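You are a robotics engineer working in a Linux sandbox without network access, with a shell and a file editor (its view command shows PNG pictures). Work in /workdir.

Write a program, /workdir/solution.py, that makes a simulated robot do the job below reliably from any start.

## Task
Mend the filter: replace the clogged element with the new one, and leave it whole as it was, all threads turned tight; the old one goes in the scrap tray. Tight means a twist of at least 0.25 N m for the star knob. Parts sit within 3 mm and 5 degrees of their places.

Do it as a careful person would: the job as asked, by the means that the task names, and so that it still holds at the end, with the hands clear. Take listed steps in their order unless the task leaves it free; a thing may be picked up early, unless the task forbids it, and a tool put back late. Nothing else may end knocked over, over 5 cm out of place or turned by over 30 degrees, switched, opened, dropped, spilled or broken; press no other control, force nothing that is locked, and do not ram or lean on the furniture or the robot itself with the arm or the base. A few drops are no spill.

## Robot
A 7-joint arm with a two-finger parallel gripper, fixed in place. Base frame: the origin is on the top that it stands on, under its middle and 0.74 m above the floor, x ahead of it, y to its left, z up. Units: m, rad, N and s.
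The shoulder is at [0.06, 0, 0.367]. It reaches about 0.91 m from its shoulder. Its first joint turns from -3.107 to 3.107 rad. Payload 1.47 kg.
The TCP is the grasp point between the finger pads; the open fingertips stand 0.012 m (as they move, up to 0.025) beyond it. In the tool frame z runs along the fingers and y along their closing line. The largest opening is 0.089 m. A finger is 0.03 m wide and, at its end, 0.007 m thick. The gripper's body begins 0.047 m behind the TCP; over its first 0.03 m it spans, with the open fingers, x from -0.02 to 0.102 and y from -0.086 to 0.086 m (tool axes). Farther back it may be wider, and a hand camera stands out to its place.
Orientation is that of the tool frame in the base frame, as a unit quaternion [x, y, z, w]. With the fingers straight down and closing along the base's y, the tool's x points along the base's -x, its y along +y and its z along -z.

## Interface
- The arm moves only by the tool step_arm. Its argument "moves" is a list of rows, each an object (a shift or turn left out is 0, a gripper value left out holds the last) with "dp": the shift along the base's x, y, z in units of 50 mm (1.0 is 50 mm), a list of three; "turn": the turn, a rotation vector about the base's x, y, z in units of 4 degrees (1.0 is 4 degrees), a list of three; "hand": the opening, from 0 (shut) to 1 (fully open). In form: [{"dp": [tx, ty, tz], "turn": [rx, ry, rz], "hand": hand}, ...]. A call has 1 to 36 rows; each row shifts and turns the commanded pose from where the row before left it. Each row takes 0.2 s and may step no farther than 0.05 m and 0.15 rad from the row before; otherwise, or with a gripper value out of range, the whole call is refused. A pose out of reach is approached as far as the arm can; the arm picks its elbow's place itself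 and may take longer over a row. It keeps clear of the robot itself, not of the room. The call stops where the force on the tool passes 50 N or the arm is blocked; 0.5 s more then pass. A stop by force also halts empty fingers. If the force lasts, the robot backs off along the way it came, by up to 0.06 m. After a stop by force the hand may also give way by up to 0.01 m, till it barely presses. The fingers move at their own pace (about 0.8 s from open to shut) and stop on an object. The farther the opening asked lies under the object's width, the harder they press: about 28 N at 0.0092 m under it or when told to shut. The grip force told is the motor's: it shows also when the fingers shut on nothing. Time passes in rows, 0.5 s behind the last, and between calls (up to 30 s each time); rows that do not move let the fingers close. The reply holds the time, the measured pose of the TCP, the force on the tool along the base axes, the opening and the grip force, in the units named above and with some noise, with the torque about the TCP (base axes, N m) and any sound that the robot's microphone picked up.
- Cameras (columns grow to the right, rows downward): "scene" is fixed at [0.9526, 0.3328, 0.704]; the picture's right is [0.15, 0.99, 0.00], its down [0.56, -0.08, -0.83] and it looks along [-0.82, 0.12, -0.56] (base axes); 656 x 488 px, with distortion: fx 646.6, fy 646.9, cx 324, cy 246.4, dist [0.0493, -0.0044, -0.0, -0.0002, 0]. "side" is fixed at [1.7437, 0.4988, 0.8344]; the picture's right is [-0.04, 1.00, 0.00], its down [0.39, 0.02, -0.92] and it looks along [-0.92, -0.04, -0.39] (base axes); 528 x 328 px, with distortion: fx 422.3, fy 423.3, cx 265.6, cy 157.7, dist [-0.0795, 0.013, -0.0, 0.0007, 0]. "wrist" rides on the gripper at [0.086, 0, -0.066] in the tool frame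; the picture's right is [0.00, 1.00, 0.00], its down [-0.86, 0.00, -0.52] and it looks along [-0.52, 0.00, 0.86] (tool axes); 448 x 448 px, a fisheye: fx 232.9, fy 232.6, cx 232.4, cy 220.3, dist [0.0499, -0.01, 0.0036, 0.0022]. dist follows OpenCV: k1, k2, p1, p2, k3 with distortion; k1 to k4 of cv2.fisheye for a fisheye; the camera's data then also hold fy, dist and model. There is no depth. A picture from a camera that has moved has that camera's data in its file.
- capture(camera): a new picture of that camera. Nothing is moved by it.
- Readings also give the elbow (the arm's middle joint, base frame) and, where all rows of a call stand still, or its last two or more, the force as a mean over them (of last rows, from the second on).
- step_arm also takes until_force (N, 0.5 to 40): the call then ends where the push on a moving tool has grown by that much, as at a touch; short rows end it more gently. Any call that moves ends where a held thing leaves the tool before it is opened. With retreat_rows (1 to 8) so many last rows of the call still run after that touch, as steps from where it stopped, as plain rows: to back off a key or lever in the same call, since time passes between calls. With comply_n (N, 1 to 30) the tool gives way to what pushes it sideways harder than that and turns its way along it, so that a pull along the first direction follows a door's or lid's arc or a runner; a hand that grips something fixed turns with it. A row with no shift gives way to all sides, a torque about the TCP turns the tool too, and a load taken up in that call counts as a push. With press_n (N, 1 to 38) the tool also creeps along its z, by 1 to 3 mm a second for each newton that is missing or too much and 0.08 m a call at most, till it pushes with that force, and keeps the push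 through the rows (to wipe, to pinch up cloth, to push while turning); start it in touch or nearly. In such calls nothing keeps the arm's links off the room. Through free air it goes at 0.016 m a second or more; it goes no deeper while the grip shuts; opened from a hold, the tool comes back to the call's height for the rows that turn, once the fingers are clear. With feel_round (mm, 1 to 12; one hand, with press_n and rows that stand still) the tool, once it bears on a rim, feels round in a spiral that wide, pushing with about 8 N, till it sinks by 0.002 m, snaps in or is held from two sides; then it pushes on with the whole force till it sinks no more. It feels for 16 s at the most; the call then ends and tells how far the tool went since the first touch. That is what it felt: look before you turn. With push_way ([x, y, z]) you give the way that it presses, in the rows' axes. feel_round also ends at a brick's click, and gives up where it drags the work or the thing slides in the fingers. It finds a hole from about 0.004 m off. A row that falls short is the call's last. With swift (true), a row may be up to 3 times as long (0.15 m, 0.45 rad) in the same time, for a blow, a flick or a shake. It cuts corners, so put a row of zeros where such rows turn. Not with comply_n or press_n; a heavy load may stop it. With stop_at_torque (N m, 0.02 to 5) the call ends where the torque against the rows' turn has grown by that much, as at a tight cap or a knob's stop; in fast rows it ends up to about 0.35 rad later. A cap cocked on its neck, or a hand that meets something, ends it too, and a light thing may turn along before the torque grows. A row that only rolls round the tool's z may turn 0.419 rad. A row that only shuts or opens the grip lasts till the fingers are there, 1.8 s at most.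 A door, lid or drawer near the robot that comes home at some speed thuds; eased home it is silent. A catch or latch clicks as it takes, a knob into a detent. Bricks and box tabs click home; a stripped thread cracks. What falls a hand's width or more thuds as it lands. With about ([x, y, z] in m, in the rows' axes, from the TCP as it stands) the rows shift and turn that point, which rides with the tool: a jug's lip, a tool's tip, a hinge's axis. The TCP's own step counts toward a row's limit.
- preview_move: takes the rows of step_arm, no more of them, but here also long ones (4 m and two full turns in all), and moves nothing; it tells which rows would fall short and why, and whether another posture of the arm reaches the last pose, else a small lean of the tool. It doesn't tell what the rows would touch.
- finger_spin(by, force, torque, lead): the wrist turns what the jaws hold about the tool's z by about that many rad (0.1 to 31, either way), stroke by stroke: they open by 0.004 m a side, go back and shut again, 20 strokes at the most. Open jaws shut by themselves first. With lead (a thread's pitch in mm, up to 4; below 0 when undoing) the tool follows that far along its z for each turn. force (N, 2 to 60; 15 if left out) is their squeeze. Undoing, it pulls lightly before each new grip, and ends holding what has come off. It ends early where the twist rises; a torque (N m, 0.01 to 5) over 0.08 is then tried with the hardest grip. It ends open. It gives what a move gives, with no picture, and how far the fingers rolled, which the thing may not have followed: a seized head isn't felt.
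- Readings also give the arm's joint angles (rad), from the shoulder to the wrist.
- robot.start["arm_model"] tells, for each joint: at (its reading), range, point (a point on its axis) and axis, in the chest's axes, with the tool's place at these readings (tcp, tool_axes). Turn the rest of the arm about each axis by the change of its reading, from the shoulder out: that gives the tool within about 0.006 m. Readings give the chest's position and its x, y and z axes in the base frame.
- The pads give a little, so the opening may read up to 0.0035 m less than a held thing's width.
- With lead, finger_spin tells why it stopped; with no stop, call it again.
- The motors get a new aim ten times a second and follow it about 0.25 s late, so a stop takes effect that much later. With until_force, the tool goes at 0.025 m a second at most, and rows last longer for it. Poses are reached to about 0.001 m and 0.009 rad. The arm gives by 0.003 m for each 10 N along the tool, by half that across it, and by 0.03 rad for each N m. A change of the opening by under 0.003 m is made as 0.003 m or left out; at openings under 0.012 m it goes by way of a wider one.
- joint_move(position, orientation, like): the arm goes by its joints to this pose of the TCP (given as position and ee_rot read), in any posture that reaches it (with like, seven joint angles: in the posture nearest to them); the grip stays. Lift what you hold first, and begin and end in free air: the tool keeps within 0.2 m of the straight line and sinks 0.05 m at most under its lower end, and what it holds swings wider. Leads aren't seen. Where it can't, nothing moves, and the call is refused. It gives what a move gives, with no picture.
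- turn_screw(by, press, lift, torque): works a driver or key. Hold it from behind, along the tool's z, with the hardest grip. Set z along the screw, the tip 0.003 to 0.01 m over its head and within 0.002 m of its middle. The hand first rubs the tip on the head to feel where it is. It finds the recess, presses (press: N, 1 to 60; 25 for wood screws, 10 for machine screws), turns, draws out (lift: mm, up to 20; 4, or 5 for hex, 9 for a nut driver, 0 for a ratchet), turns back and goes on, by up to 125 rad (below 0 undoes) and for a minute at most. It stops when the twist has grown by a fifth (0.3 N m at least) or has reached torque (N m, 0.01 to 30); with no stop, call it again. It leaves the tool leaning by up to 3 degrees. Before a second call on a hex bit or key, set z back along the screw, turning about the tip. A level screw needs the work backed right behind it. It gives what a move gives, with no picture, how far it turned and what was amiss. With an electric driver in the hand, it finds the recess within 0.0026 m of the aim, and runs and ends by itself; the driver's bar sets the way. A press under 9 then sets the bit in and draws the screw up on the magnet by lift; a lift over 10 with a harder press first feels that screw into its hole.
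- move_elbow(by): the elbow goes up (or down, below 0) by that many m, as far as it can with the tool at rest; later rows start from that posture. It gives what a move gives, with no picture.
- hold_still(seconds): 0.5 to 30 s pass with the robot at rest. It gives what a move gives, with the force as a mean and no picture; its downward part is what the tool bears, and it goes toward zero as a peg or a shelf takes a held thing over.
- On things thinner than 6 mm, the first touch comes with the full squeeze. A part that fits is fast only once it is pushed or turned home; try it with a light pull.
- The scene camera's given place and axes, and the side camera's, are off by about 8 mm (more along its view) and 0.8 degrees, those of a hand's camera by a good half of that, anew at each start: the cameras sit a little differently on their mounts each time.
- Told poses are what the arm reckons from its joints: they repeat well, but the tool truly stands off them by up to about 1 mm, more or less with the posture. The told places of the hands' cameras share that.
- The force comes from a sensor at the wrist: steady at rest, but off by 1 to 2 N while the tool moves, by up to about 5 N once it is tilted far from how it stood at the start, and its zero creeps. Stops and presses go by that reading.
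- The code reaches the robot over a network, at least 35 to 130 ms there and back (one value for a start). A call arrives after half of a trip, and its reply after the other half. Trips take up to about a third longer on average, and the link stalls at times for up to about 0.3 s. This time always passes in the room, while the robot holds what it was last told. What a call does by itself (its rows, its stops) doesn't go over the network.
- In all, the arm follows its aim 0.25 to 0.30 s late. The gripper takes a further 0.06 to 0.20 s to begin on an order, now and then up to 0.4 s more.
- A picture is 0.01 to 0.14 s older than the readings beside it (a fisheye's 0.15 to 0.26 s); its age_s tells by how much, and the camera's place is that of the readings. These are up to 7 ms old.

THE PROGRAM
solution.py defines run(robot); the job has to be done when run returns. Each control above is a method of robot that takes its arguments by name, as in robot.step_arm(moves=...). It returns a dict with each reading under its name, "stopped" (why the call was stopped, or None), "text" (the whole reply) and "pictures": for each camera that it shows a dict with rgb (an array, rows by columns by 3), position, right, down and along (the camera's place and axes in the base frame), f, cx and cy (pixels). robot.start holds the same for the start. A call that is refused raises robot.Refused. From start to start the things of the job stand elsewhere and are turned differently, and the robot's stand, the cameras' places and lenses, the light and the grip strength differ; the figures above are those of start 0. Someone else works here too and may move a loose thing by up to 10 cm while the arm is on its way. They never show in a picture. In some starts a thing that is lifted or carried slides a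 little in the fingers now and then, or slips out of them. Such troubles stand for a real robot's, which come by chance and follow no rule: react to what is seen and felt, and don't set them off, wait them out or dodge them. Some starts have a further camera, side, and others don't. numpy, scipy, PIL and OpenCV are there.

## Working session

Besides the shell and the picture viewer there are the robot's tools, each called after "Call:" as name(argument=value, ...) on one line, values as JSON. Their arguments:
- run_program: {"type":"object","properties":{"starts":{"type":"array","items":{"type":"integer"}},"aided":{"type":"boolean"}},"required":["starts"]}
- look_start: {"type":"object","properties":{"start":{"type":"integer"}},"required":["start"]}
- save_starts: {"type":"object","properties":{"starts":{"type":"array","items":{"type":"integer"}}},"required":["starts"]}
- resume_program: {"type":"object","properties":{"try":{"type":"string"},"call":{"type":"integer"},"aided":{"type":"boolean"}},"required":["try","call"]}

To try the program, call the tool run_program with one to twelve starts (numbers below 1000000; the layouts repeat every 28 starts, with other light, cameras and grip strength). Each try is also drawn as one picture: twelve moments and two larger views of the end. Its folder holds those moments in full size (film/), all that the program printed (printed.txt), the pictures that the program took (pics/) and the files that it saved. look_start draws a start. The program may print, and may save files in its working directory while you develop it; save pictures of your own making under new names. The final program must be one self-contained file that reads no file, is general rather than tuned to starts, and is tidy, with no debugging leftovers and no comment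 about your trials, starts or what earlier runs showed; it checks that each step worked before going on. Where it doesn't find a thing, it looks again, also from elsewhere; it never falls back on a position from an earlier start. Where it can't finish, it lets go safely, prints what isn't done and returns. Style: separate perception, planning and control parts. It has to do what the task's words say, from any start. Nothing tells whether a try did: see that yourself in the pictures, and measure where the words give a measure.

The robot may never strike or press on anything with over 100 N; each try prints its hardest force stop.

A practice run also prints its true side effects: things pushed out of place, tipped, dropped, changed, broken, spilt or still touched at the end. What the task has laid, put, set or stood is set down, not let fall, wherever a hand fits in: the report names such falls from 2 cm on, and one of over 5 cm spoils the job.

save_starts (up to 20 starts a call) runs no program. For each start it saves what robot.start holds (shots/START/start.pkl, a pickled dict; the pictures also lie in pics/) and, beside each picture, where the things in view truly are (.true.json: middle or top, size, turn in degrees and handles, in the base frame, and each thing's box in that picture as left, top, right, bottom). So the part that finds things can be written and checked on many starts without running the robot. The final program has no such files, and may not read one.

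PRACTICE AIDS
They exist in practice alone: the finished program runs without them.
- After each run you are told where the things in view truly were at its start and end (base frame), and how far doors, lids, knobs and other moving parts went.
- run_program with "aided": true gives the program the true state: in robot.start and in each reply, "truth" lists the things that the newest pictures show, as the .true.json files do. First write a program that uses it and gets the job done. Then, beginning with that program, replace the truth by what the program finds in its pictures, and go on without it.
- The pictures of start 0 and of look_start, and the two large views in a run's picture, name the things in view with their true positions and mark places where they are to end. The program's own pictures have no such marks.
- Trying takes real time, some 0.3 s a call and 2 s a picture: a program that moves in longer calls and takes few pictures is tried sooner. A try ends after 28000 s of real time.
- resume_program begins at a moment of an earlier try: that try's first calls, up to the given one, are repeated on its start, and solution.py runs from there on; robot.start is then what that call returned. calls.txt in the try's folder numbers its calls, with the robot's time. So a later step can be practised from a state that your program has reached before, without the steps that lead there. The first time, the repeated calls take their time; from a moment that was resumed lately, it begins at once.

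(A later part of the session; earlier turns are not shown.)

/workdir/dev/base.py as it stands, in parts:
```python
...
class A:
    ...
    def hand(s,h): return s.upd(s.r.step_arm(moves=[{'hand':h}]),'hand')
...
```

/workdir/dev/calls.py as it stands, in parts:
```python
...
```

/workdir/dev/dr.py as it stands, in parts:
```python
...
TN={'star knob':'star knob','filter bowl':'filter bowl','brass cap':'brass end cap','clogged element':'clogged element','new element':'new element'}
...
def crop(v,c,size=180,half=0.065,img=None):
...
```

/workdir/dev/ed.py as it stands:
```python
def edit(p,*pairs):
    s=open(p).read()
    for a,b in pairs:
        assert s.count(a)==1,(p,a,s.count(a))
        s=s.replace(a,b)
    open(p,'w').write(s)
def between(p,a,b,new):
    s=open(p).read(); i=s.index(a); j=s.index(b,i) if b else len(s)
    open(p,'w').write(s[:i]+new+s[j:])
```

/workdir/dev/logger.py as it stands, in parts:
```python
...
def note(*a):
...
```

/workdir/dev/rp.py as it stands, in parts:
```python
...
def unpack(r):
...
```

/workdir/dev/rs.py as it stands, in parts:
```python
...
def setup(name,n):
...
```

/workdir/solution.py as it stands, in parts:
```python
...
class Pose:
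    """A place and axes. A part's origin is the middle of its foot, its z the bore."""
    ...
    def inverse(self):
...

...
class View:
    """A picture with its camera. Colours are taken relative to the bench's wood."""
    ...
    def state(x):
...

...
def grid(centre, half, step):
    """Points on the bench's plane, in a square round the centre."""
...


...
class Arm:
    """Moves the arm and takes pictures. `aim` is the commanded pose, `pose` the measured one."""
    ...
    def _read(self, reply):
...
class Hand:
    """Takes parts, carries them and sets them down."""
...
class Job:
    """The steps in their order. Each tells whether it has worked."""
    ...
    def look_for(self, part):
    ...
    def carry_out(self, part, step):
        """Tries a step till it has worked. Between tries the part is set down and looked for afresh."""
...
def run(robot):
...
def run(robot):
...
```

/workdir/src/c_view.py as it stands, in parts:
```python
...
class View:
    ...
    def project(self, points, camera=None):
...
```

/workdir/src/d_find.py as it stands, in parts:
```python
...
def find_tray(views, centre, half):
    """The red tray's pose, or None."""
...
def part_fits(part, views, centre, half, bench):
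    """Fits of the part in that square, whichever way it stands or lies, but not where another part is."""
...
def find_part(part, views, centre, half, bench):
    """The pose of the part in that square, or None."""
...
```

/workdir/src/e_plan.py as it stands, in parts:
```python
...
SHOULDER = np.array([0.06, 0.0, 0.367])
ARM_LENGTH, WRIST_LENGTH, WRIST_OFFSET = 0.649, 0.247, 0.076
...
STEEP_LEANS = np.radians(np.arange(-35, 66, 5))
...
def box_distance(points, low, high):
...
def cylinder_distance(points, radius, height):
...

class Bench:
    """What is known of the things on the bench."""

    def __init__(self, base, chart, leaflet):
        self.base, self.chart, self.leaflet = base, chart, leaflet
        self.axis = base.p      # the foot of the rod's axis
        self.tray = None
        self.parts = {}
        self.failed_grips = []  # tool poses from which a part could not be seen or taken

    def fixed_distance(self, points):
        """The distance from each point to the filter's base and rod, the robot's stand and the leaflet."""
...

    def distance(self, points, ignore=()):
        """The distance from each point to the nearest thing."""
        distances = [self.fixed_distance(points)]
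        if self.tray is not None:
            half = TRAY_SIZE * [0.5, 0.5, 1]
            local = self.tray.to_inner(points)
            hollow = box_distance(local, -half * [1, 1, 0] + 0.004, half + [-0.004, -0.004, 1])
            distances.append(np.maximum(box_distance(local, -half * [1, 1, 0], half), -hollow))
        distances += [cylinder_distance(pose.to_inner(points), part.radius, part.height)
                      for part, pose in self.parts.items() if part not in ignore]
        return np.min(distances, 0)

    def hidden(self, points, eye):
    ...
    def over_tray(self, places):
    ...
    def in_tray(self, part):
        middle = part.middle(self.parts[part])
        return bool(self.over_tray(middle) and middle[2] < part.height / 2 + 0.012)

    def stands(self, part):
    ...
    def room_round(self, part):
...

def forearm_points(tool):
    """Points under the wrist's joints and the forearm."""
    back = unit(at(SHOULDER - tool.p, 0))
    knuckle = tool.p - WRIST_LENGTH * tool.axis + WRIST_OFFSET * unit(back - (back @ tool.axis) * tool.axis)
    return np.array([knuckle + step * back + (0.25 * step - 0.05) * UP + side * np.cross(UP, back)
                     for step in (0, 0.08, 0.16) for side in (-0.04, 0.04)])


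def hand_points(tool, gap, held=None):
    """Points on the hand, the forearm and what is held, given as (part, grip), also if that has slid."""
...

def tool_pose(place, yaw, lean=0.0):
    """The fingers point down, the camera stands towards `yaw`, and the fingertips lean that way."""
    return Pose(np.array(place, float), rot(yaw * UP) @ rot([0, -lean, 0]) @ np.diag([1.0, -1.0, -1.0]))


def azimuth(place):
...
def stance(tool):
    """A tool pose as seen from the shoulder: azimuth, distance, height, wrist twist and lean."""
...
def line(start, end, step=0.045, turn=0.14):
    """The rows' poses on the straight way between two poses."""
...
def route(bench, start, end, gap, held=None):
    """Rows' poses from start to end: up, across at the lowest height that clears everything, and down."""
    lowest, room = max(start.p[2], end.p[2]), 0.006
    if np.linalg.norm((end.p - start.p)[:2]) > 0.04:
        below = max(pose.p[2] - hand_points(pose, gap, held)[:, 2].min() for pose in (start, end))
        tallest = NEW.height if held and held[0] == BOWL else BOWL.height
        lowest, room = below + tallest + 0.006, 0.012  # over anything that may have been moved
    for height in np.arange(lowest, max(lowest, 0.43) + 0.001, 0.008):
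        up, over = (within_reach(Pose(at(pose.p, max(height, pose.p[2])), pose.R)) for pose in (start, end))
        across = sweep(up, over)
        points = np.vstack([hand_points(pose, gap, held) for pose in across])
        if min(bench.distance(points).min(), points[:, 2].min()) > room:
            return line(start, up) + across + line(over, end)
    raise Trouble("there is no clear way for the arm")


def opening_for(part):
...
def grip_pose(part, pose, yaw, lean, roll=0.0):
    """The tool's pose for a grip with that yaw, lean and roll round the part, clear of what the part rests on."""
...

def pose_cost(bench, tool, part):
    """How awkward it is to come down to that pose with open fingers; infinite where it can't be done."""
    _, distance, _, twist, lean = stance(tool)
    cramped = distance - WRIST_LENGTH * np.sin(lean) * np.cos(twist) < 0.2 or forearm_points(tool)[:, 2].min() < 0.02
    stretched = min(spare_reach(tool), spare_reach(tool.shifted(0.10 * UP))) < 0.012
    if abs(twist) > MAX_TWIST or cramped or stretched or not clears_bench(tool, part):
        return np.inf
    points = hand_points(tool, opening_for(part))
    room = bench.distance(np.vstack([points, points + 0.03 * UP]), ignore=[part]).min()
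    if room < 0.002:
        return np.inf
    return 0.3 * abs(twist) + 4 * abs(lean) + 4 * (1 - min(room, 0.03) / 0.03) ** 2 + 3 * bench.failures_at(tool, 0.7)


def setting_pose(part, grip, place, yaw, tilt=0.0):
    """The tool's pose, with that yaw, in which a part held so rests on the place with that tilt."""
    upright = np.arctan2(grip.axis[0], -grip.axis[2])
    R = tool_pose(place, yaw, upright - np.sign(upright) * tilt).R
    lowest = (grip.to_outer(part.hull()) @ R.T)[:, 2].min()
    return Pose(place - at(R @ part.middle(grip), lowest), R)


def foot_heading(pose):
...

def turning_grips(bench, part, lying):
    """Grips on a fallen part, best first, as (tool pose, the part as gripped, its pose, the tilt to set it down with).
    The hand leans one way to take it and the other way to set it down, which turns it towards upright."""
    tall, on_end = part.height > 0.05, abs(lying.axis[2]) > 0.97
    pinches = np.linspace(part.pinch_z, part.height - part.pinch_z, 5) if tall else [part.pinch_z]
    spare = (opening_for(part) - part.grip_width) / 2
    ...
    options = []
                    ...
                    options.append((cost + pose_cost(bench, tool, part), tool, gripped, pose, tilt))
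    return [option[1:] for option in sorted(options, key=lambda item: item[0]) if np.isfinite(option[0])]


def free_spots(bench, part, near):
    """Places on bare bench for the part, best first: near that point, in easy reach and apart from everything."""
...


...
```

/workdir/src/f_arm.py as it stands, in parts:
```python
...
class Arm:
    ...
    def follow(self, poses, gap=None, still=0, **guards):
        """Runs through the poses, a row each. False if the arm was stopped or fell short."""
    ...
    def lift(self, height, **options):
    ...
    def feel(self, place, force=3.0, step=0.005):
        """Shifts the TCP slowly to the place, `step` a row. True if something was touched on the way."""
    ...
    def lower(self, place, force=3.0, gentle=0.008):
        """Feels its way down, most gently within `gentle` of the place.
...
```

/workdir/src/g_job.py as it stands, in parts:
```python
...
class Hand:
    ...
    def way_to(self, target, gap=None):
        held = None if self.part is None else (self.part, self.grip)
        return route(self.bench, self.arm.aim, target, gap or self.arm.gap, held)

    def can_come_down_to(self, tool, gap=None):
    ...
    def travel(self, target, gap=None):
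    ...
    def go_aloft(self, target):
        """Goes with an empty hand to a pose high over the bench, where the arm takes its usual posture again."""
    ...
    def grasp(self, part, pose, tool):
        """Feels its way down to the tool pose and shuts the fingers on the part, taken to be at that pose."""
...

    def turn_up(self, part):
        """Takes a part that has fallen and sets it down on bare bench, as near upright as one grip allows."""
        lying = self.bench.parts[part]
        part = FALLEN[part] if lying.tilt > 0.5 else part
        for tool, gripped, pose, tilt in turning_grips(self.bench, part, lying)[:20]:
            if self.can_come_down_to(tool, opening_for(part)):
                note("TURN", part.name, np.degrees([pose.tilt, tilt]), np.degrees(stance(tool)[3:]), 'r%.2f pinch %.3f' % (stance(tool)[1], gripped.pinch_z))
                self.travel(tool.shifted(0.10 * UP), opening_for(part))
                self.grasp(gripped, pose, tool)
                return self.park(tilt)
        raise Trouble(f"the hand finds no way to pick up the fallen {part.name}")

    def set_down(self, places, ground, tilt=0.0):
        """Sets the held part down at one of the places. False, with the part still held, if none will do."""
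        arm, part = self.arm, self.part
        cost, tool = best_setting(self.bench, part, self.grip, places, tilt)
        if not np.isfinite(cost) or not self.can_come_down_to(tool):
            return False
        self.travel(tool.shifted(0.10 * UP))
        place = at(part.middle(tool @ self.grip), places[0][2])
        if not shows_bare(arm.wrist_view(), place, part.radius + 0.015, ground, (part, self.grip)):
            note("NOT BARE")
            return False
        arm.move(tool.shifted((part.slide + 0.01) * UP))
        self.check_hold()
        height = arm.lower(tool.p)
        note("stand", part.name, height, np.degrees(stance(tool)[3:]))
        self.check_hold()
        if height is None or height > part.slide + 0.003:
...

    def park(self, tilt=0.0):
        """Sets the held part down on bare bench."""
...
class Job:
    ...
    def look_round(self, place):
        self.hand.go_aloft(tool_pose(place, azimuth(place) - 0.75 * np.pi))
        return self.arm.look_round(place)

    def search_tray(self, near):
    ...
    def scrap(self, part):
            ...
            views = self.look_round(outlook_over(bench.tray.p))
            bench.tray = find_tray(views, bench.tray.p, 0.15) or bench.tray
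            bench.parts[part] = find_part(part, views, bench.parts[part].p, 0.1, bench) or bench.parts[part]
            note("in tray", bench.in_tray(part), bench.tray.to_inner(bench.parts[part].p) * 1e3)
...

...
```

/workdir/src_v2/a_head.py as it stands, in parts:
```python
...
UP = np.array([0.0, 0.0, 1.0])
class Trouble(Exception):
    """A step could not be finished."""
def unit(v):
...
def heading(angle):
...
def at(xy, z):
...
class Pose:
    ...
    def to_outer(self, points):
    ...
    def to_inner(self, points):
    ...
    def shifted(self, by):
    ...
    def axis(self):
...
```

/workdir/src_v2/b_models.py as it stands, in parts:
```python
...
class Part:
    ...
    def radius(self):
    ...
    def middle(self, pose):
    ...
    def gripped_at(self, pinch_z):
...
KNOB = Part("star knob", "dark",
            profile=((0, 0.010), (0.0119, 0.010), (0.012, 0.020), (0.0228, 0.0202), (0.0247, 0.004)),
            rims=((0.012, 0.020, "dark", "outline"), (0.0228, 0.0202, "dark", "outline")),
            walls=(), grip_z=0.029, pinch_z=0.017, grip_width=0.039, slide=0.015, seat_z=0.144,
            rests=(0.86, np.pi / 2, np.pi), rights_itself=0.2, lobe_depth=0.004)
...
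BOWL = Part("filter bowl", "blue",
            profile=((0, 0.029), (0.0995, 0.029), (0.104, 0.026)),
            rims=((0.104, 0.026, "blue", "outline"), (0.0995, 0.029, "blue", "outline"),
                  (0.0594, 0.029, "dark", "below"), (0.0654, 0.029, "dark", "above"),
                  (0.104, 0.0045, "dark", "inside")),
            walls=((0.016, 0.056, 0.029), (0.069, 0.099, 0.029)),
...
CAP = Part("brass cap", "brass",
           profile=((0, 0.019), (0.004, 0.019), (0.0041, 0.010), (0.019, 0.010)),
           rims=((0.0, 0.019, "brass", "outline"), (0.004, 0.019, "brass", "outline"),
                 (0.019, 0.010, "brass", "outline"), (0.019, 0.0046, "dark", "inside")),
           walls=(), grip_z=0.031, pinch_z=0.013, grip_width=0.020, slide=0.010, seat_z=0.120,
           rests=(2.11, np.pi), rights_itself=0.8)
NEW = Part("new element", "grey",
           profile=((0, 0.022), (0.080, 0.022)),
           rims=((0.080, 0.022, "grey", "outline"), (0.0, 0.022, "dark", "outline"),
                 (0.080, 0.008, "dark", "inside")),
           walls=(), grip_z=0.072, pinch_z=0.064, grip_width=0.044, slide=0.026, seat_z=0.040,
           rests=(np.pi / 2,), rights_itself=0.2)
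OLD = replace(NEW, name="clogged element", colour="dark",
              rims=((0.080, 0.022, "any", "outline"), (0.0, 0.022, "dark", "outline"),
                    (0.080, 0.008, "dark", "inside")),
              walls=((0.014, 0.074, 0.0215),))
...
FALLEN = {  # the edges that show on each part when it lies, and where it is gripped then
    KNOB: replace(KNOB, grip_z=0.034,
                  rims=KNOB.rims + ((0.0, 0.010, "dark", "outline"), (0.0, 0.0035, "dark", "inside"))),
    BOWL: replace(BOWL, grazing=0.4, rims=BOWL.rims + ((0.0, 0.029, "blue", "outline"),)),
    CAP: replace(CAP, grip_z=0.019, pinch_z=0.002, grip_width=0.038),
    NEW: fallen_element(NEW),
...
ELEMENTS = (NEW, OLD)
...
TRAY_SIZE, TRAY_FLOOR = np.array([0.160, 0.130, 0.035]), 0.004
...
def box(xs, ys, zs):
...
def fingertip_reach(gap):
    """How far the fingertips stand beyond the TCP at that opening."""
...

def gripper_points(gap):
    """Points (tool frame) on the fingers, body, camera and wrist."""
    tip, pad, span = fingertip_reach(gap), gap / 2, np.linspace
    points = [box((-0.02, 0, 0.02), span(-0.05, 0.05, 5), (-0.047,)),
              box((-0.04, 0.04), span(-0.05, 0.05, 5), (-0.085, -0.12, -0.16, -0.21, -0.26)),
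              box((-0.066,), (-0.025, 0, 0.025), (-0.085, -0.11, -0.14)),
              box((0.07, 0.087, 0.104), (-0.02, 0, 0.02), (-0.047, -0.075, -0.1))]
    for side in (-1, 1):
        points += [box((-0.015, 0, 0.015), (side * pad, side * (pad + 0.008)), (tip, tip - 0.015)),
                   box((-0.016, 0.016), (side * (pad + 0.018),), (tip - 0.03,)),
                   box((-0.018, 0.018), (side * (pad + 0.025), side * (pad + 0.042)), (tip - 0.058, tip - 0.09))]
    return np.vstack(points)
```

View /workdir/v.png

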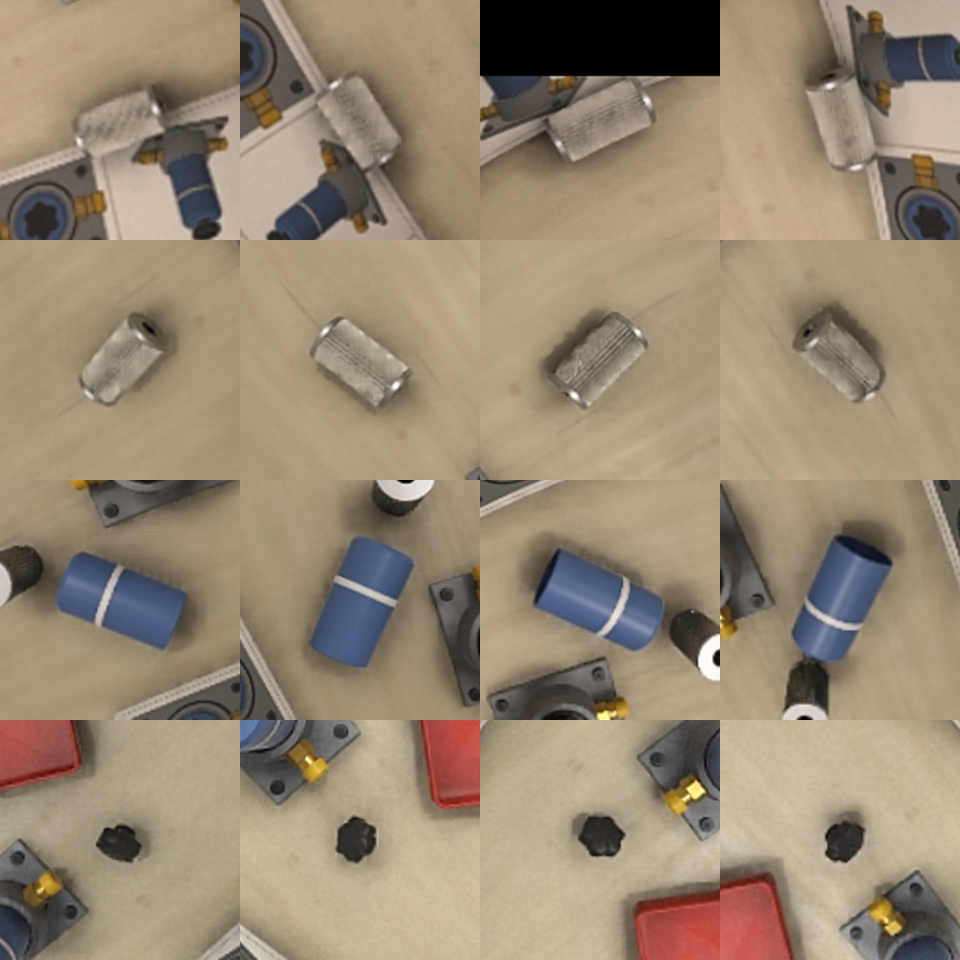

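```bash
cd /workdir && rm -rf src_v3 && cp -r src src_v3 && cat > /tmp/e1.py <<'E'
exec(open('/workdir/dev/ed.py').read())
between('src/b_models.py','def gripper_points(gap):',None,'''def gripper_points(gap):
    """Points (tool frame) on the fingers, the gripper's body and the camera."""
    tip, pad, span = fingertip_reach(gap), gap / 2, np.linspace
    points = [box((-0.02, 0, 0.02), span(-0.05, 0.05, 5), (-0.047,)),
              box((-0.04, 0.04), span(-0.05, 0.05, 5), (-0.085, -0.12)),
              box((-0.066,), (-0.025, 0, 0.025), (-0.085, -0.11, -0.14)),
              box((0.07, 0.087, 0.104), (-0.02, 0, 0.02), (-0.047, -0.075, -0.1))]
    for side in (-1, 1):
        points += [box((-0.015, 0, 0.015), (side * pad, side * (pad + 0.008)), (tip, tip - 0.015)),
                   box((-0.016, 0.016), (side * (pad + 0.018),), (tip - 0.03,)),
                   box((-0.018, 0.018), (side * (pad + 0.025), side * (pad + 0.042)), (tip - 0.058, tip - 0.09))]
    return np.vstack(points)


def between_fingers(gap):
    """Points (tool frame) in the room that the fingertips shut on."""
    return box((-0.015, 0, 0.015), np.arange(-gap / 2, gap / 2, 0.003), (fingertip_reach(gap),))


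BULK = np.array([[0, 0, z, 0.052] for z in (-0.10, -0.135, -0.17, -0.205, -0.24)]
                + [[0.085, 0, -0.075, 0.028], [-0.04, 0, -0.11, 0.036]])  # balls (tool frame) that fill the hand
''')
edit('src/e_plan.py',
('''class Bench:
''','''def balls(centres, radii=0.0):
    """Rows of x, y, z and radius."""
    return np.column_stack([centres, np.broadcast_to(radii, len(centres))])


def underside(shape):
    return (shape[:, 2] - shape[:, 3]).min()


class Bench:
'''),
('''    def distance(self, points, ignore=()):
        """The distance from each point to the nearest thing."""
        distances = [self.fixed_distance(points)]
        if self.tray is not None:
            half = TRAY_SIZE * [0.5, 0.5, 1]
            local = self.tray.to_inner(points)
            hollow = box_distance(local, -half * [1, 1, 0] + 0.004, half + [-0.004, -0.004, 1])
            distances.append(np.maximum(box_distance(local, -half * [1, 1, 0], half), -hollow))
        distances += [cylinder_distance(pose.to_inner(points), part.radius, part.height)
                      for part, pose in self.parts.items() if part not in ignore]
        return np.min(distances, 0)
''','''    def tray_distance(self, points):
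        """The distance from each point to the tray's walls and floor."""
        if self.tray is None:
            return np.full(points.shape[:-1], np.inf)
        local, half = self.tray.to_inner(points), TRAY_SIZE * [0.5, 0.5, 1]
        hollow = box_distance(local, -half * [1, 1, 0] + 0.004, half + [-0.004, -0.004, 1])
        return np.maximum(box_distance(local, -half * [1, 1, 0], half), -hollow)

    def distance(self, points, ignore=()):
        """The distance from each point to the nearest thing."""
        distances = [cylinder_distance(pose.to_inner(points), part.radius, part.height)
                     for part, pose in self.parts.items() if part not in ignore]
        return np.min(distances + [self.fixed_distance(points), self.tray_distance(points)], 0)

    def room_for(self, shape, ignore=()):
        """The least distance between those balls and any thing."""
        return (self.distance(shape[:, :3], ignore) - shape[:, 3]).min()
'''),
('''        middle = part.middle(self.parts[part])
        return bool(self.over_tray(middle) and middle[2] < part.height / 2 + 0.012)
''','''        hull = self.parts[part].to_outer(part.hull())
        return bool(self.over_tray(hull).all() and hull[:, 2].min() < TRAY_FLOOR + 0.008)
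'''),
('''        below = max(pose.p[2] - hand_points(pose, gap, held)[:, 2].min() for pose in (start, end))
''','''        below = max(pose.p[2] - underside(hand_shape(pose, gap, held)) for pose in (start, end))
'''),
('''        points = np.vstack([hand_points(pose, gap, held) for pose in across])
        if min(bench.distance(points).min(), points[:, 2].min()) > room:
''','''        shape = np.vstack([hand_shape(pose, gap, held) for pose in across])
        if min(bench.room_for(shape), underside(shape)) > room:
'''),
('''    cramped = distance - WRIST_LENGTH * np.sin(lean) * np.cos(twist) < 0.2 or forearm_points(tool)[:, 2].min() < 0.02
''','''    cramped = distance - WRIST_LENGTH * np.sin(lean) * np.cos(twist) < 0.2 or underside(forearm_shape(tool)) < 0.02
'''),
('''    points = hand_points(tool, opening_for(part))
    room = bench.distance(np.vstack([points, points + 0.03 * UP]), ignore=[part]).min()
    if room < 0.002:
        return np.inf
''','''    shape = hand_shape(tool, opening_for(part))
    room = bench.room_for(np.vstack([shape, shape + [0, 0, 0.03, 0]]), ignore=[part])
    if room < 0.002 or bench.tray_distance(tool.to_outer(between_fingers(opening_for(part)))).min() < 0:
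        return np.inf
'''),
('''def free_spots(bench, part, near):''','''def best_drag(bench, part, pose):
    """The tool's pose with the shut fingertips on top of a fallen part, and the shift that draws it into the open."""
    hull, fingertips = pose.to_outer(part.hull()), replace(part, grip_width=0.0)
    top = at(part.middle(pose), hull[:, 2].max() + fingertip_reach(0))
    options = []
    for yaw, sign in product(foot_heading(pose) + np.arange(8) * np.pi / 4, (-1, 1)):
        way = sign * heading(yaw)
        tool, shift = tool_pose(top - 0.01 * way, yaw), 0.045 * way
        cost = max(pose_cost(bench, end, fingertips) for end in (tool, tool.shifted(shift)))
        options.append((cost - 1000 * bench.distance(hull + shift / 2, ignore=[part]).min(), tool, shift))
    cost, tool, shift = min(options, key=lambda item: item[0])
    if not np.isfinite(cost):
        raise Trouble(f"the hand finds no way to get at the fallen {part.name}")
    return tool, shift


def free_spots(bench, part, near):'''))
between('src/e_plan.py','def forearm_points(tool):','def tool_pose(','''def forearm_shape(tool):
    """Balls that fill the wrist's joints and the forearm."""
    back = unit(at(SHOULDER - tool.p, 0))
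    knuckle = tool.p - WRIST_LENGTH * tool.axis + WRIST_OFFSET * unit(back - (back @ tool.axis) * tool.axis)
    return balls(knuckle + np.arange(0, 0.17, 0.04)[:, None] * unit(SHOULDER + 0.1 * UP - knuckle), 0.056)


def hand_shape(tool, gap, held=None):
    """Balls that cover the hand, the forearm and what is held, given as (part, grip), also if that has slid."""
    points = [tool.to_outer(gripper_points(gap))]
    if held is not None:
        part, grip = held
        hull = (tool @ grip).to_outer(part.hull())
        points += [hull, hull - part.slide * UP]
    return np.vstack([balls(np.vstack(points)), balls(tool.to_outer(BULK[:, :3]), BULK[:, 3]), forearm_shape(tool)])


''')
edit('src/g_job.py',
('''        raise Trouble(f"the hand finds no way to pick up the fallen {part.name}")
''','''        return self.drag_clear(part)

    def drag_clear(self, part):
        """Rolls or draws a fallen part, under the shut fingertips, away from what hinders a grip."""
        arm = self.arm
        tool, shift = best_drag(self.bench, part, self.bench.parts[part])
        note("DRAG", part.name, shift, np.degrees(stance(tool)[3:]))
        self.travel(tool.shifted(0.08 * UP), 0.0)
        if arm.lower(tool.p, 2.5) is not None:
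            arm.feel(arm.aim.p + shift, 8, 0.003)
        arm.lift(0.05)
'''),
('''route(self.bench, self.arm.aim, target, gap or self.arm.gap, held)''','''route(self.bench, self.arm.aim, target, self.arm.gap if gap is None else gap, held)'''),
('''        self.hand.go_aloft(tool_pose(place, azimuth(place) - 0.75 * np.pi))
        return self.arm.look_round(place)
''','''        """Views from that place. The tray, which may have been shifted, is measured afresh where it is near."""
        bench = self.bench
        self.hand.go_aloft(tool_pose(place, azimuth(place) - 0.75 * np.pi))
        views = self.arm.look_round(place)
        if bench.tray is not None and np.linalg.norm((bench.tray.p - place)[:2]) < 0.3:
            bench.tray = find_tray(views, bench.tray.p, 0.15) or bench.tray
        return views
'''),
('''            bench.tray = find_tray(views, bench.tray.p, 0.15) or bench.tray
            bench.parts[part] = find_part(part, views, bench''','''            bench.parts[part] = find_part(part, views, bench'''))
E
python3 /tmp/e1.py && grep -n "hand_points\|forearm_points" src/* dev/rs.py dev/dr.py dev/rp.py dev/pl.py; cat > dev/t11.py <<'E'
exec(open('/workdir/dev/rs.py').read().split("if __name__")[0])
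for arg in sys.argv[1:]:
    name,n=arg.split(':')
    L,b,part,V,place,T=setup(name,int(n)); t=T[TN[part.name]]
    old=b.tray; t0=time.time(); b.tray=find_tray(V,b.tray.p,0.15) or b.tray
    print(arg,'tray moved',((b.tray.p-old.p)*1e3).round(), 'err',[((b.tray.p-v['centre'])*1e3).round()[:2] for k,v in T.items() if 'tray' in k],'%.1fs'%(time.time()-t0))
    pose=b.parts[part]=max(part_fits(part,V,place,0.3,b),key=lambda f:f[1])[0]
    P=FALLEN[part] if pose.tilt>.5 else part
    G=turning_grips(b,P,pose)
    print('   grips',len(G),*[(np.degrees(stance(g[0])[3:]).round(),round(g[1].pinch_z,3),round(np.degrees(g[3]))) for g in G[:2]], 'in tray',b.in_tray(part))
    try: tool,sh=best_drag(b,P,pose); print('   drag',np.degrees(stance(tool)[3:]).round(),sh*1e3,'axis',pose.axis,'room %.3f'%b.room_round(part))
    except Trouble as e: print('  ',e)
E
python3 dev/t11.py 034_start177:161 034_start174:162 034_start175:97 034_start176:312 034_start176:343 034_start179:205 034_start173:99 034_start173:222
```

```text
034_start177:161 tray moved [1. 0. 0.] err [array([ 1., -3.])] 0.1s
   grips 0 in tray False
   the hand finds no way to get at the fallen new element
034_start174:162 tray moved [-1. -1.  0.] err [array([1., 0.])] 0.1s
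   grips 0 in tray False
   drag [-63.   0.] [ 36.61 -26.17  -0.  ] axis [-0.81  0.58  0.02] room 0.005
034_start175:97 tray moved [-23.  29.   0.] err [array([ 1., -2.])] 0.1s
   grips 154 (array([-73.,   0.]), np.float64(0.024), 90) (array([107.,   0.]), np.float64(0.024), 90) in tray False
   drag [-25.   0.] [44.57 -6.24  0.  ] axis [0.8 0.6 0. ] room 0.003
034_start176:312 tray moved [-1. -1.  0.] err [array([-1.,  3.])] 0.1s
   grips 2 (array([8., 5.]), 0.017, 180) (array([ 8., 10.]), 0.017, 180) in tray False
   the hand finds no way to get at the fallen star knob
034_start176:343 tray moved [157. -59.   0.] err [array([-37.,  -6.])] 0.0s
   grips 35 (array([-14.,  -5.]), 0.017, 0) (array([-14., -10.]), 0.017, 0) in tray False
   drag [74.  0.] [-40.57  19.47  -0.  ] axis [0.33 0.69 0.64] room 0.044
034_start179:205 tray moved [4. 3. 0.] err [array([ 1., -0.])] 0.1s
   grips 2 (array([22., 17.]), np.float64(0.064), 90) (array([22., 17.]), np.float64(0.016), 90) in tray False
   the hand finds no way to get at the fallen clogged element
034_start173:99 tray moved [ 2. -0.  0.] err [array([ 2., -2.])] 0.1s
   grips 399 (array([-119.,   15.]), np.float64(0.08), 9) (array([-118.,   15.]), np.float64(0.08), 9) in tray False
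   drag [-72.   0.] [30.74 32.87  0.  ] axis [ 0.03 -1.   -0.  ] room 0.030
034_start173:222 tray moved [ 6. -7.  0.] err [array([ 6., -9.])] 0.1s
   grips 380 (array([-3., 25.]), np.float64(0.064), 11) (array([-3., 26.]), np.float64(0.064), 11) in tray False
   drag [43.  0.] [ 11.99 -43.37   0.  ] axis [ 0.87 -0.49  0.01] room 0.103
```

```bash
cd /workdir && cat > /tmp/e2.py <<'E'
exec(open('/workdir/dev/ed.py').read())
edit('src/e_plan.py',
('''    upright = np.arctan2(grip.axis[0], -grip.axis[2])
    R = tool_pose(place, yaw, upright - np.sign(upright) * tilt).R
''','''    upright, by_ends = np.arctan2(grip.axis[0], -grip.axis[2]), abs(grip.axis[1]) > 0.9
    R = tool_pose(place, yaw, 0.0 if by_ends else upright - np.sign(upright) * tilt).R
'''),
('''    return [option[1:] for option in sorted(options, key=lambda item: item[0]) if np.isfinite(option[0])]
''','''    return ranked(options)


def end_grips(bench, part, lying):
    """Grips on a lying element by its two ends, to lay it down in a better place; given like turning grips."""
    gripped = replace(part.gripped_at(part.height / 2), grip_width=part.height)
    yaws = foot_heading(lying) + np.array([-1, 1]) * np.pi / 2
    tools = [grip_pose(gripped, lying, yaw, lean) for yaw, lean in product(yaws, STEEP_LEANS)]
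    return ranked([(pose_cost(bench, tool, gripped), tool, gripped, lying, np.pi / 2) for tool in tools])
'''),
('''def turning_grips(bench''','''def ranked(options):
    """Of options given as (cost, ...), those that can be done, cheapest first and without their costs."""
    return [option[1:] for option in sorted(options, key=lambda item: item[0]) if np.isfinite(option[0])]


def turning_grips(bench'''))
between('src/e_plan.py','def best_drag(','def free_spots(','''def drags(bench, part, lying):
    """Ways to draw a fallen part into the open, best first, as (pose of the shut fingers on top of it, shift)."""
    hull, fingertips = lying.to_outer(part.hull()), replace(part, grip_width=0.0)
    top = at(part.middle(lying), hull[:, 2].max() + fingertip_reach(0))
    options = []
    for yaw, sign, behind in product(foot_heading(lying) + np.arange(8) * np.pi / 4, (-1, 1), (0.01, 0)):
        way = sign * heading(yaw)
        tool, shift = tool_pose(top - behind * way, yaw), 0.045 * way
        cost = max(pose_cost(bench, end, fingertips) for end in (tool, tool.shifted(shift))) - 200 * behind
        options.append((cost - 1000 * bench.distance(hull + shift / 2, ignore=[part]).min(), tool, shift))
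    return ranked(options)


''')
between('src/g_job.py','    def turn_up(self, part):','    def set_down(','''    def turn_up(self, part):
        """Takes a part that has fallen and sets it down on bare bench, as near upright as one grip allows."""
        lying = self.bench.parts[part]
        part = FALLEN[part] if lying.tilt > 0.5 else part
        grips = turning_grips(self.bench, part, lying)[:20]
        if part in ELEMENTS and abs(lying.axis[2]) < 0.1:
            grips += end_grips(self.bench, part, lying)
        for tool, gripped, pose, tilt in grips:
            if self.can_come_down_to(tool, opening_for(gripped)):
                note("TURN", part.name, np.degrees([pose.tilt, tilt]), np.degrees(stance(tool)[3:]), 'r%.2f pinch %.3f w %.3f' % (stance(tool)[1], gripped.pinch_z, gripped.grip_width))
                self.travel(tool.shifted(0.10 * UP), opening_for(gripped))
                self.grasp(gripped, pose, tool)
                return self.park(tilt)
        return self.drag_clear(part)

    def drag_clear(self, part):
        """Rolls or draws a fallen part, under the shut fingertips, away from what hinders a grip."""
        arm = self.arm
        for tool, shift in drags(self.bench, part, self.bench.parts[part]):
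            if self.can_come_down_to(tool, 0.0):
                note("DRAG", part.name, shift, np.degrees(stance(tool)[3:]))
                self.travel(tool.shifted(0.10 * UP), 0.0)
                if arm.lower(tool.p, 2.5) is not None:
                    arm.feel(arm.aim.p + shift, 8, 0.003)
                return
        raise Trouble(f"the hand finds no way to get at the fallen {part.name}")

''')
edit('src/g_job.py',('[:2]) < 0.3:','[:2]) < 0.22:'))
E
python3 /tmp/e2.py; cat > dev/t11.py <<'E'
exec(open('/workdir/dev/rs.py').read().split("if __name__")[0])
ims=[]
for arg in sys.argv[1:]:
    name,n=arg.split(':')
    L,b,part,V,place,T=setup(name,int(n)); t=T[TN[part.name]]
    old=b.tray; t0=time.time(); b.tray=find_tray(V,b.tray.p,0.15) or b.tray
    pose=b.parts[part]=max(part_fits(part,V,place,0.3,b),key=lambda f:f[1])[0]
    P=FALLEN[part] if pose.tilt>.5 else part
    G=turning_grips(b,P,pose); E=end_grips(b,P,pose) if part in ELEMENTS else []
    print(arg,'grips',len(G),'ends',len(E),*[np.degrees(stance(g[0])[3:]).round() for g in E[:2]],'axis',pose.axis,'tray yaw',b.tray.R[:2,0],'room %.3f'%b.room_round(part),'r %.2f'%np.linalg.norm((part.middle(pose)-SHOULDER)[:2]))
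    for tool,sh in drags(b,P,pose)[:2]: print('   drag',np.degrees(stance(tool)[3:]).round(),sh*1e3)
    ims.append(crop(max(V,key=lambda v:-np.linalg.norm(v.project(np.array(t['centre']))-v.centre)),t['centre'],240,0.13)[0])
cv2.imwrite('/workdir/v.png',np.hstack(ims)[...,::-1])
E
python3 dev/t11.py 034_start177:161 034_start174:162 034_start175:97 034_start176:312 034_start178:246
```

```text
034_start177:161 grips 0 ends 0 axis [ 0.57  0.82 -0.03] tray yaw [-0.  1.] room -0.012 r 0.76
034_start174:162 grips 0 ends 6 [26.  0.] [26. -5.] axis [-0.81  0.58  0.02] tray yaw [0.7  0.71] room 0.005 r 0.43
   drag [-63.   0.] [ 36.61 -26.17  -0.  ]
   drag [117.   0.] [ 36.61 -26.17   0.  ]
034_start175:97 grips 154 ends 0 axis [0.8 0.6 0. ] tray yaw [-0.67  0.74] room 0.003 r 0.42
   drag [-25.   0.] [44.57 -6.24  0.  ]
   drag [22.  0.] [ 27.1  -35.92   0.  ]
034_start176:312 grips 2 ends 0 axis [ 0. -0. -1.] tray yaw [0.71 0.7 ] room 0.004 r 0.45
034_start178:246 grips 0 ends 0 axis [-0.29  0.96 -0.04] tray yaw [0.71 0.71] room 0.176 r 0.85
```

View /workdir/v.png

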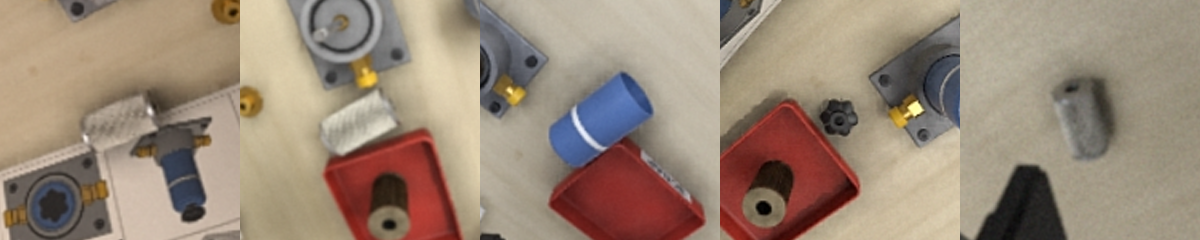

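```bash
cd /workdir && cat > /tmp/e3.py <<'E'
exec(open('/workdir/dev/ed.py').read())
edit('src/b_models.py',('np.arange(-gap / 2, gap / 2, 0.003)','np.linspace(-gap / 2, gap / 2, 31)'))
edit('src/e_plan.py',
('''def pose_cost(bench, tool, part):
    """How awkward it is to come down to that pose with open fingers; infinite where it can't be done."""
''','''def pose_cost(bench, tool, part, shut=False):
    """How awkward it is to come down on the part to that pose; infinite where it can't be done."""
    gap = 0.0 if shut else opening_for(part)
'''),
('hand_shape(tool, opening_for(part))','hand_shape(tool, gap)'),
('between_fingers(opening_for(part))','between_fingers(gap)'),
('''    hull, fingertips = lying.to_outer(part.hull()), replace(part, grip_width=0.0)
''','''    hull = lying.to_outer(part.hull())
'''),
('pose_cost(bench, end, fingertips)','pose_cost(bench, end, part, shut=True)'))
E
python3 /tmp/e3.py; cat > dev/resume.py <<'E'
# resume.py RUN SEARCHCALL LEFT [drag] : solution.py that goes on from the moment before that search, with LEFT steps to do, doing only the first
exec(open('/workdir/dev/rs.py').read().split("if __name__")[0])
import base64,zlib,subprocess
name,n,left=sys.argv[1],int(sys.argv[2]),int(sys.argv[3])
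L,b,part,V,place,T=setup(name,n); e,_=state(name,L); st=L[0][2]
mount=Pose(np.array(st['position']),Rotation.from_quat(st['ee_rot']).as_matrix()).inverse()@View(unpack(st)['pictures']['wrist']).told
pp=lambda p:(p.p.tolist(),p.R.tolist())
D=dict(e=e.tolist(),mount=pp(mount),base=pp(b.base),leaflet=pp(b.leaflet),tray=pp(b.tray),parts={q.name:pp(p) for q,p in b.parts.items()},
       room=base64.b64encode(zlib.compress(np.minimum(b.chart.room*1000,255).astype(np.uint8).tobytes())).decode(),shape=b.chart.room.shape,left=left)
subprocess.run(['python3','dev/build.py','dev'])
open('solution.py','a').write('''
import base64,zlib,types
_D=%r
_P=lambda p:Pose(np.array(p[0]),np.array(p[1]))
def _init(arm,robot):
    arm.robot=robot; arm._read(robot.hold_still(seconds=0.5)); arm.aim=arm.pose; arm.mount=_P(_D['mount']); arm.mount_error=np.array(_D['e'])
Arm.__init__=_init
def _do(job):
    base=_P(_D['base'])
    chart=types.SimpleNamespace(points=grid(base.p,0.6,0.005),room=np.frombuffer(zlib.decompress(base64.b64decode(_D['room'])),np.uint8).reshape(_D['shape'])/1000)
    job.bench=b=Bench(base,chart,_P(_D['leaflet'])); b.tray=_P(_D['tray']); job.hand=Hand(job.arm,b)
    b.parts={q:_P(_D['parts'][q.name]) for q in (KNOB,BOWL,CAP,OLD,NEW) if q.name in _D['parts']}
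    job.to_do=job.to_do[-_D['left']:][:1]; _,part,step=job.to_do[0]
    job.look_for(part); job.carry_out(part,step)
Job.do=_do
'''%D+('''
_tg,_eg,_N=turning_grips,end_grips,[0]
def turning_grips(*a):
    _N[0]+=1
    return [] if _N[0]<=%d else _tg(*a)
def end_grips(*a): return [] if _N[0]<=%d else _eg(*a)
'''%((int(sys.argv[4]),)*2) if len(sys.argv)>4 else ''))
print(part.name,'resume at',n-1)
E
python3 dev/resume.py 034_start174 162 4; sed -n 158,166p runs/034_start174/calls.txt | cut -c1-150; python3 dev/calls.py 034_start174 160 163
```

```text
1768 lines
new element resume at 161
158 287.1 s capture
159 288.9 s step_arm
160 289.0 s capture
161 291.1 s step_arm
162 291.1 s capture
163 299.6 s preview_move
164 305.0 s step_arm
165 309.6 s step_arm
166 311.6 s step_arm
160 cap wrist
161 step 6  291.1 [0.1999, 0.4127, 0.3301] q7 -2.34 F [-0.1, -0.4, 0.4] T 0.01 0.0888 0.1 
162 cap wrist
163 preview_move every row is in reach
```

Call:
resume_program(try="runs/034_start174", call=161, aided=true)

```text
start 174: the program ran to its end; ended at 460 s after 76 calls; force stops 0; side effects: cf old was dropped, not set down; picture: runs/035_start174/film.png
truly, at the start (base frame, m): new element middle [0.192, 0.39, 0.04], turned 25.0 degrees; filter bowl middle [0.226, 0.481, 0.092], turned 45.0 degrees; star knob middle [0.226, 0.481, 0.156], turned 45.0 degrees; scrap tray top [0.057, 0.339, 0.004], turned 45.0 degrees
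truly, at the end (base frame, m): new element middle [0.226, 0.482, 0.08], turned -103.0 degrees; brass end cap middle [0.096, 0.551, 0.01], turned 61.0 degrees; filter bowl middle [0.316, 0.361, 0.052], turned 28.0 degrees; star knob middle [0.432, 0.348, 0.012], turned -54.0 degrees; clogged element middle [0.066, 0.355, 0.044], turned 93.0 degrees; scrap tray top [0.056, 0.339, 0.004], turned 45.0 degrees; scrap tray middle [0.056, 0.339, 0.018], turned 45.0 degrees; coolant filter leaflet middle [0.003, 0.714, 0.133], turned 39.0 degrees
The filter is mended.
```

```bash
cd /workdir && cat runs/035_start174/notes.txt; python3 dev/resume.py 034_start175 97 7 1
```

```text
 12 309.0 SEARCH new element [0.1341 0.4222 0.0221] 90.149
 13 309.0 TURN new element [90.15 90.00] [24.96 0.00] r0.43 pinch 0.040 w 0.080
 22 344.5 stand new element 0.000 [-149.99 0.00]
 35 365.2 SEARCH new element [0.3965 0.5107 0.0222] 90.472
 36 365.2 TURN new element [89.53 0.00] [-60.48 -35.00] r0.61 pinch 0.040 w 0.044
 45 395.3 stand new element 0.000 [-90.76 54.70]
 58 416.3 SEARCH new element [0.3958 0.4597 0.0400] 0.000
 60 428.5 look new element [-0.2067 0.0188 -0.0000] [0.0000 0.0000]
 62 430.5 look new element [0.1430 0.3155 0.0000] [0.0000 0.0000]
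 69 449.2 seat new element -0.000 [0.1859 0.4352 -0.1201] [-0.0025 0.1021]
 74 458.2 probe new element 0.300
1768 lines
filter bowl resume at 96
```

Call:
resume_program(try="runs/034_start175", call=96, aided=true)

```text
start 175: the program ran to its end; ended at 301 s after 72 calls; force stops 0; side effects: none; picture: runs/036_start175/film.png
truly, at the start (base frame, m): new element middle [0.738, -0.303, 0.04], turned 78.0 degrees; filter bowl middle [0.552, -0.297, 0.092], turned -45.0 degrees; star knob middle [0.552, -0.297, 0.156], turned -45.0 degrees; scrap tray top [0.41, -0.127, 0.004], turned -45.0 degrees; scrap tray middle [0.41, -0.127, 0.018], turned -45.0 degrees
truly, at the end (base frame, m): new element middle [0.738, -0.303, 0.04], turned 78.0 degrees; brass end cap middle [0.552, -0.297, 0.13], turned -45.0 degrees; filter bowl middle [0.373, -0.307, 0.052], turned -116.0 degrees; star knob middle [0.442, -0.396, 0.012], turned 179.0 degrees; clogged element middle [0.552, -0.297, 0.08], turned -45.0 degrees; scrap tray top [0.39, -0.098, 0.004], turned -47.0 degrees
The filter is mended.
```

```bash
cd /workdir && cat runs/036_start175/notes.txt; python3 dev/calls.py 036_start175 12 26 bowl tray;  python3 dev/resume.py 034_start176 312 1 1
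```

```text
 12 177.3 SEARCH filter bowl [0.4163 -0.2223 0.0293] 90.587
 13 177.3 DRAG filter bowl [0.0272 -0.0359 0.0000] [21.38 0.00]
 27 211.9 SEARCH filter bowl [0.4208 -0.2283 0.0295] 91.035
 28 211.9 TURN filter bowl [91.04 90.00] [-72.81 0.00] r0.42 pinch 0.024 w 0.058
 37 238.9 stand filter bowl 0.002 [123.03 1.04]
 49 252.8 SEARCH filter bowl [0.3727 -0.3079 0.0291] 90.273
 50 252.8 TURN filter bowl [90.27 0.00] [-62.33 45.00] r0.43 pinch 0.066 w 0.058
 59 281.8 stand filter bowl 0.000 [59.46 -45.29]
 71 297.4 SEARCH filter bowl [0.3736 -0.3072 0.0520] 0.000
12 cap wrist | bowl [0.416, -0.223, 0.029] t90 | tray [0.39, -0.098, 0.018] t0
13 preview_move every row is in reach
14 step 28  187.8 [0.4098, -0.214, 0.1832] q7 0.37 F [0.5, 0.4, 0.0] T -0.01 0.0 19.1 
15 step 19 {'until_force': 2.5} 192.1 [0.4095, -0.2147, 0.0922] q7 0.32 F [0.4, 0.5, 0.3] T -0.01 0.0 19.1 
16 step 17 {'until_force': 2.5} 195.3 [0.4103, -0.2151, 0.0823] q7 0.32 F [0.3, 0.7, 0.1] T -0.01 0.0 21.9 stopped in row 13: the force on the tool chan
17 step 16 {'until_force': 8} 199.1 [0.4367, -0.2494, 0.082] q7 0.28 F [0.3, 0.3, 0.2] T -0.01 0.0 18.9 
18 step 23  204.3 [0.4164, -0.2221, 0.3302] q7 2.37 F [0.5, 0.5, -0.3] T -0.01 0.0887 0.0 
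19 join 0  205.1 [0.416, -0.2219, 0.3297] q7 2.36 F [0.3, 0.5, -0.5] T -0.01 0.0887 0.0 
20 step 3  206.3 [0.416, -0.2219, 0.3297] q7 2.36 F [0.4, 0.5, -0.5] T 0.0 0.0887 0.2 
21 cap wrist | bowl [0.42, -0.228, 0.028] t90 | tray [0.39, -0.098, 0.018] t0
22 step 6  208.2 [0.4162, -0.222, 0.3294] q7 0.81 F [0.6, 0.5, -0.1] T -0.01 0.0887 0.1 
23 cap wrist | bowl [0.42, -0.228, 0.028] t90 | tray [0.39, -0.098, 0.018] t0
24 step 6  210.0 [0.4162, -0.2219, 0.3295] q7 -0.74 F [0.4, 0.5, 0.0] T -0.01 0.0887 0.1 
25 cap wrist | bowl [0.42, -0.228, 0.028] t90 | tray [0.39, -0.098, 0.018] t0
26 step 6  211.9 [0.4163, -0.2222, 0.3296] q7 -2.29 F [0.2, 0.7, -0.1] T -0.01 0.0887 0.0 
1768 lines
star knob resume at 311
```

```bash
cd /workdir && python3 - <<'E'
exec(open('/workdir/dev/ed.py').read())
edit('src/g_job.py',('''                    arm.feel(arm.aim.p + shift, 8, 0.003)
''','''                    arm.follow(line(arm.aim, arm.aim.shifted(shift), 0.002), press_n=4)
                    arm.aim = arm.pose
'''))
E
python3 dev/resume.py 034_start175 97 7 1
```

```text
1769 lines
filter bowl resume at 96
```

Call:
resume_program(try="runs/034_start175", call=96, aided=true)

```text
start 175: the program ran to its end; ended at 315 s after 74 calls; force stops 0; side effects: none; picture: runs/037_start175/film.png
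truly, at the start (base frame, m): new element middle [0.738, -0.303, 0.04], turned 78.0 degrees; filter bowl middle [0.552, -0.297, 0.092], turned -45.0 degrees; star knob middle [0.552, -0.297, 0.156], turned -45.0 degrees; scrap tray top [0.41, -0.127, 0.004], turned -45.0 degrees; scrap tray middle [0.41, -0.127, 0.018], turned -45.0 degrees
truly, at the end (base frame, m): new element middle [0.738, -0.303, 0.04], turned 78.0 degrees; brass end cap middle [0.552, -0.297, 0.13], turned -45.0 degrees; filter bowl middle [0.374, -0.306, 0.052], turned 95.0 degrees; star knob middle [0.442, -0.396, 0.012], turned 179.0 degrees; clogged element middle [0.552, -0.297, 0.08], turned -45.0 degrees; scrap tray top [0.389, -0.094, 0.004], turned -49.0 degrees
The filter is mended.
```

```bash
cd /workdir && cat runs/037_start175/notes.txt; python3 dev/calls.py 037_start175 15 22 bowl tray;  python3 dev/resume.py 034_start176 312 1 1
```

```text
 12 177.3 SEARCH filter bowl [0.4164 -0.2225 0.0293] 90.660
 13 177.3 DRAG filter bowl [0.0446 -0.0062 0.0000] [-24.61 0.00]
 27 213.6 SEARCH filter bowl [0.4249 -0.2153 0.0292] 90.421
 28 213.6 TURN filter bowl [90.42 90.00] [-71.43 15.65] r0.42 pinch 0.024 w 0.058
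 37 240.4 stand filter bowl 0.000 [63.59 15.92]
 49 256.4 SEARCH filter bowl [0.3971 -0.3141 0.0296] 91.322
 50 256.4 TURN filter bowl [91.32 0.00] [61.09 -30.00] r0.46 pinch 0.052 w 0.058
 60 288.6 stand filter bowl 0.001 [-60.52 61.17]
 73 310.9 SEARCH filter bowl [0.3751 -0.3064 0.0520] 0.000
15 step 19 {'until_force': 2.5} 191.2 [0.4074, -0.2214, 0.0923] q7 -0.52 F [0.5, 0.9, 0.2] T -0.01 0.0 19.1 
16 step 17 {'until_force': 2.5} 194.5 [0.4072, -0.2213, 0.082] q7 -0.53 F [0.2, 0.8, 0.4] T -0.01 0.0 22.1 stopped in row 14: the force on the tool chan
17 step 23 {'press_n': 4} 199.7 [0.4502, -0.2288, 0.0813] q7 -0.49 F [-1.8, -0.5, 3.5] T 0.01 0.0 19.2 
18 step 28  205.9 [0.4167, -0.2221, 0.3282] q7 2.38 F [0.4, 0.9, 0.1] T 0.0 0.0887 0.1 
19 join 0  206.7 [0.4168, -0.2226, 0.3308] q7 2.38 F [0.5, 0.8, -0.1] T -0.01 0.0887 0.0 
20 step 3  207.9 [0.4167, -0.2226, 0.3304] q7 2.38 F [0.5, 0.8, -0.2] T -0.01 0.0887 0.2 
21 cap wrist | bowl [0.424, -0.216, 0.029] t90 | tray [0.39, -0.098, 0.018] t0
22 step 6  209.8 [0.4166, -0.2229, 0.3301] q7 0.81 F [0.4, 0.1, 0.0] T -0.01 0.0887 0.1 
1769 lines
star knob resume at 311
```

Call:
resume_program(try="runs/034_start176", call=311, aided=true)

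```text
start 176: the program ran to its end; ended at 909 s after 132 calls; force stops 0; side effects: none; picture: runs/038_start176/film.png
truly, at the start (base frame, m): new element middle [0.604, 0.392, 0.04], turned 20.0 degrees; filter bowl middle [0.438, 0.41, 0.092], turned 45.0 degrees; star knob middle [0.438, 0.41, 0.156], turned 45.0 degrees; scrap tray top [0.269, 0.269, 0.004], turned 45.0 degrees; coolant filter leaflet middle [0.171, 0.511, 0.133], turned 53.0 degrees; scrap tray middle [0.269, 0.269, 0.018], turned 45.0 degrees
truly, at the end (base frame, m): new element middle [0.439, 0.41, 0.08], turned 123.0 degrees; filter bowl middle [0.439, 0.411, 0.092], turned 42.0 degrees; star knob middle [0.438, 0.41, 0.156], turned 148.0 degrees; clogged element middle [0.27, 0.272, 0.044], turned 49.0 degrees; scrap tray top [0.269, 0.269, 0.004], turned 45.0 degrees; coolant filter leaflet middle [0.171, 0.511, 0.133], turned 53.0 degrees; scrap tray middle [0.269, 0.269, 0.018], turned 45.0 degrees
The star knob bears a twist of 0.49 N m.
The filter is mended.
```

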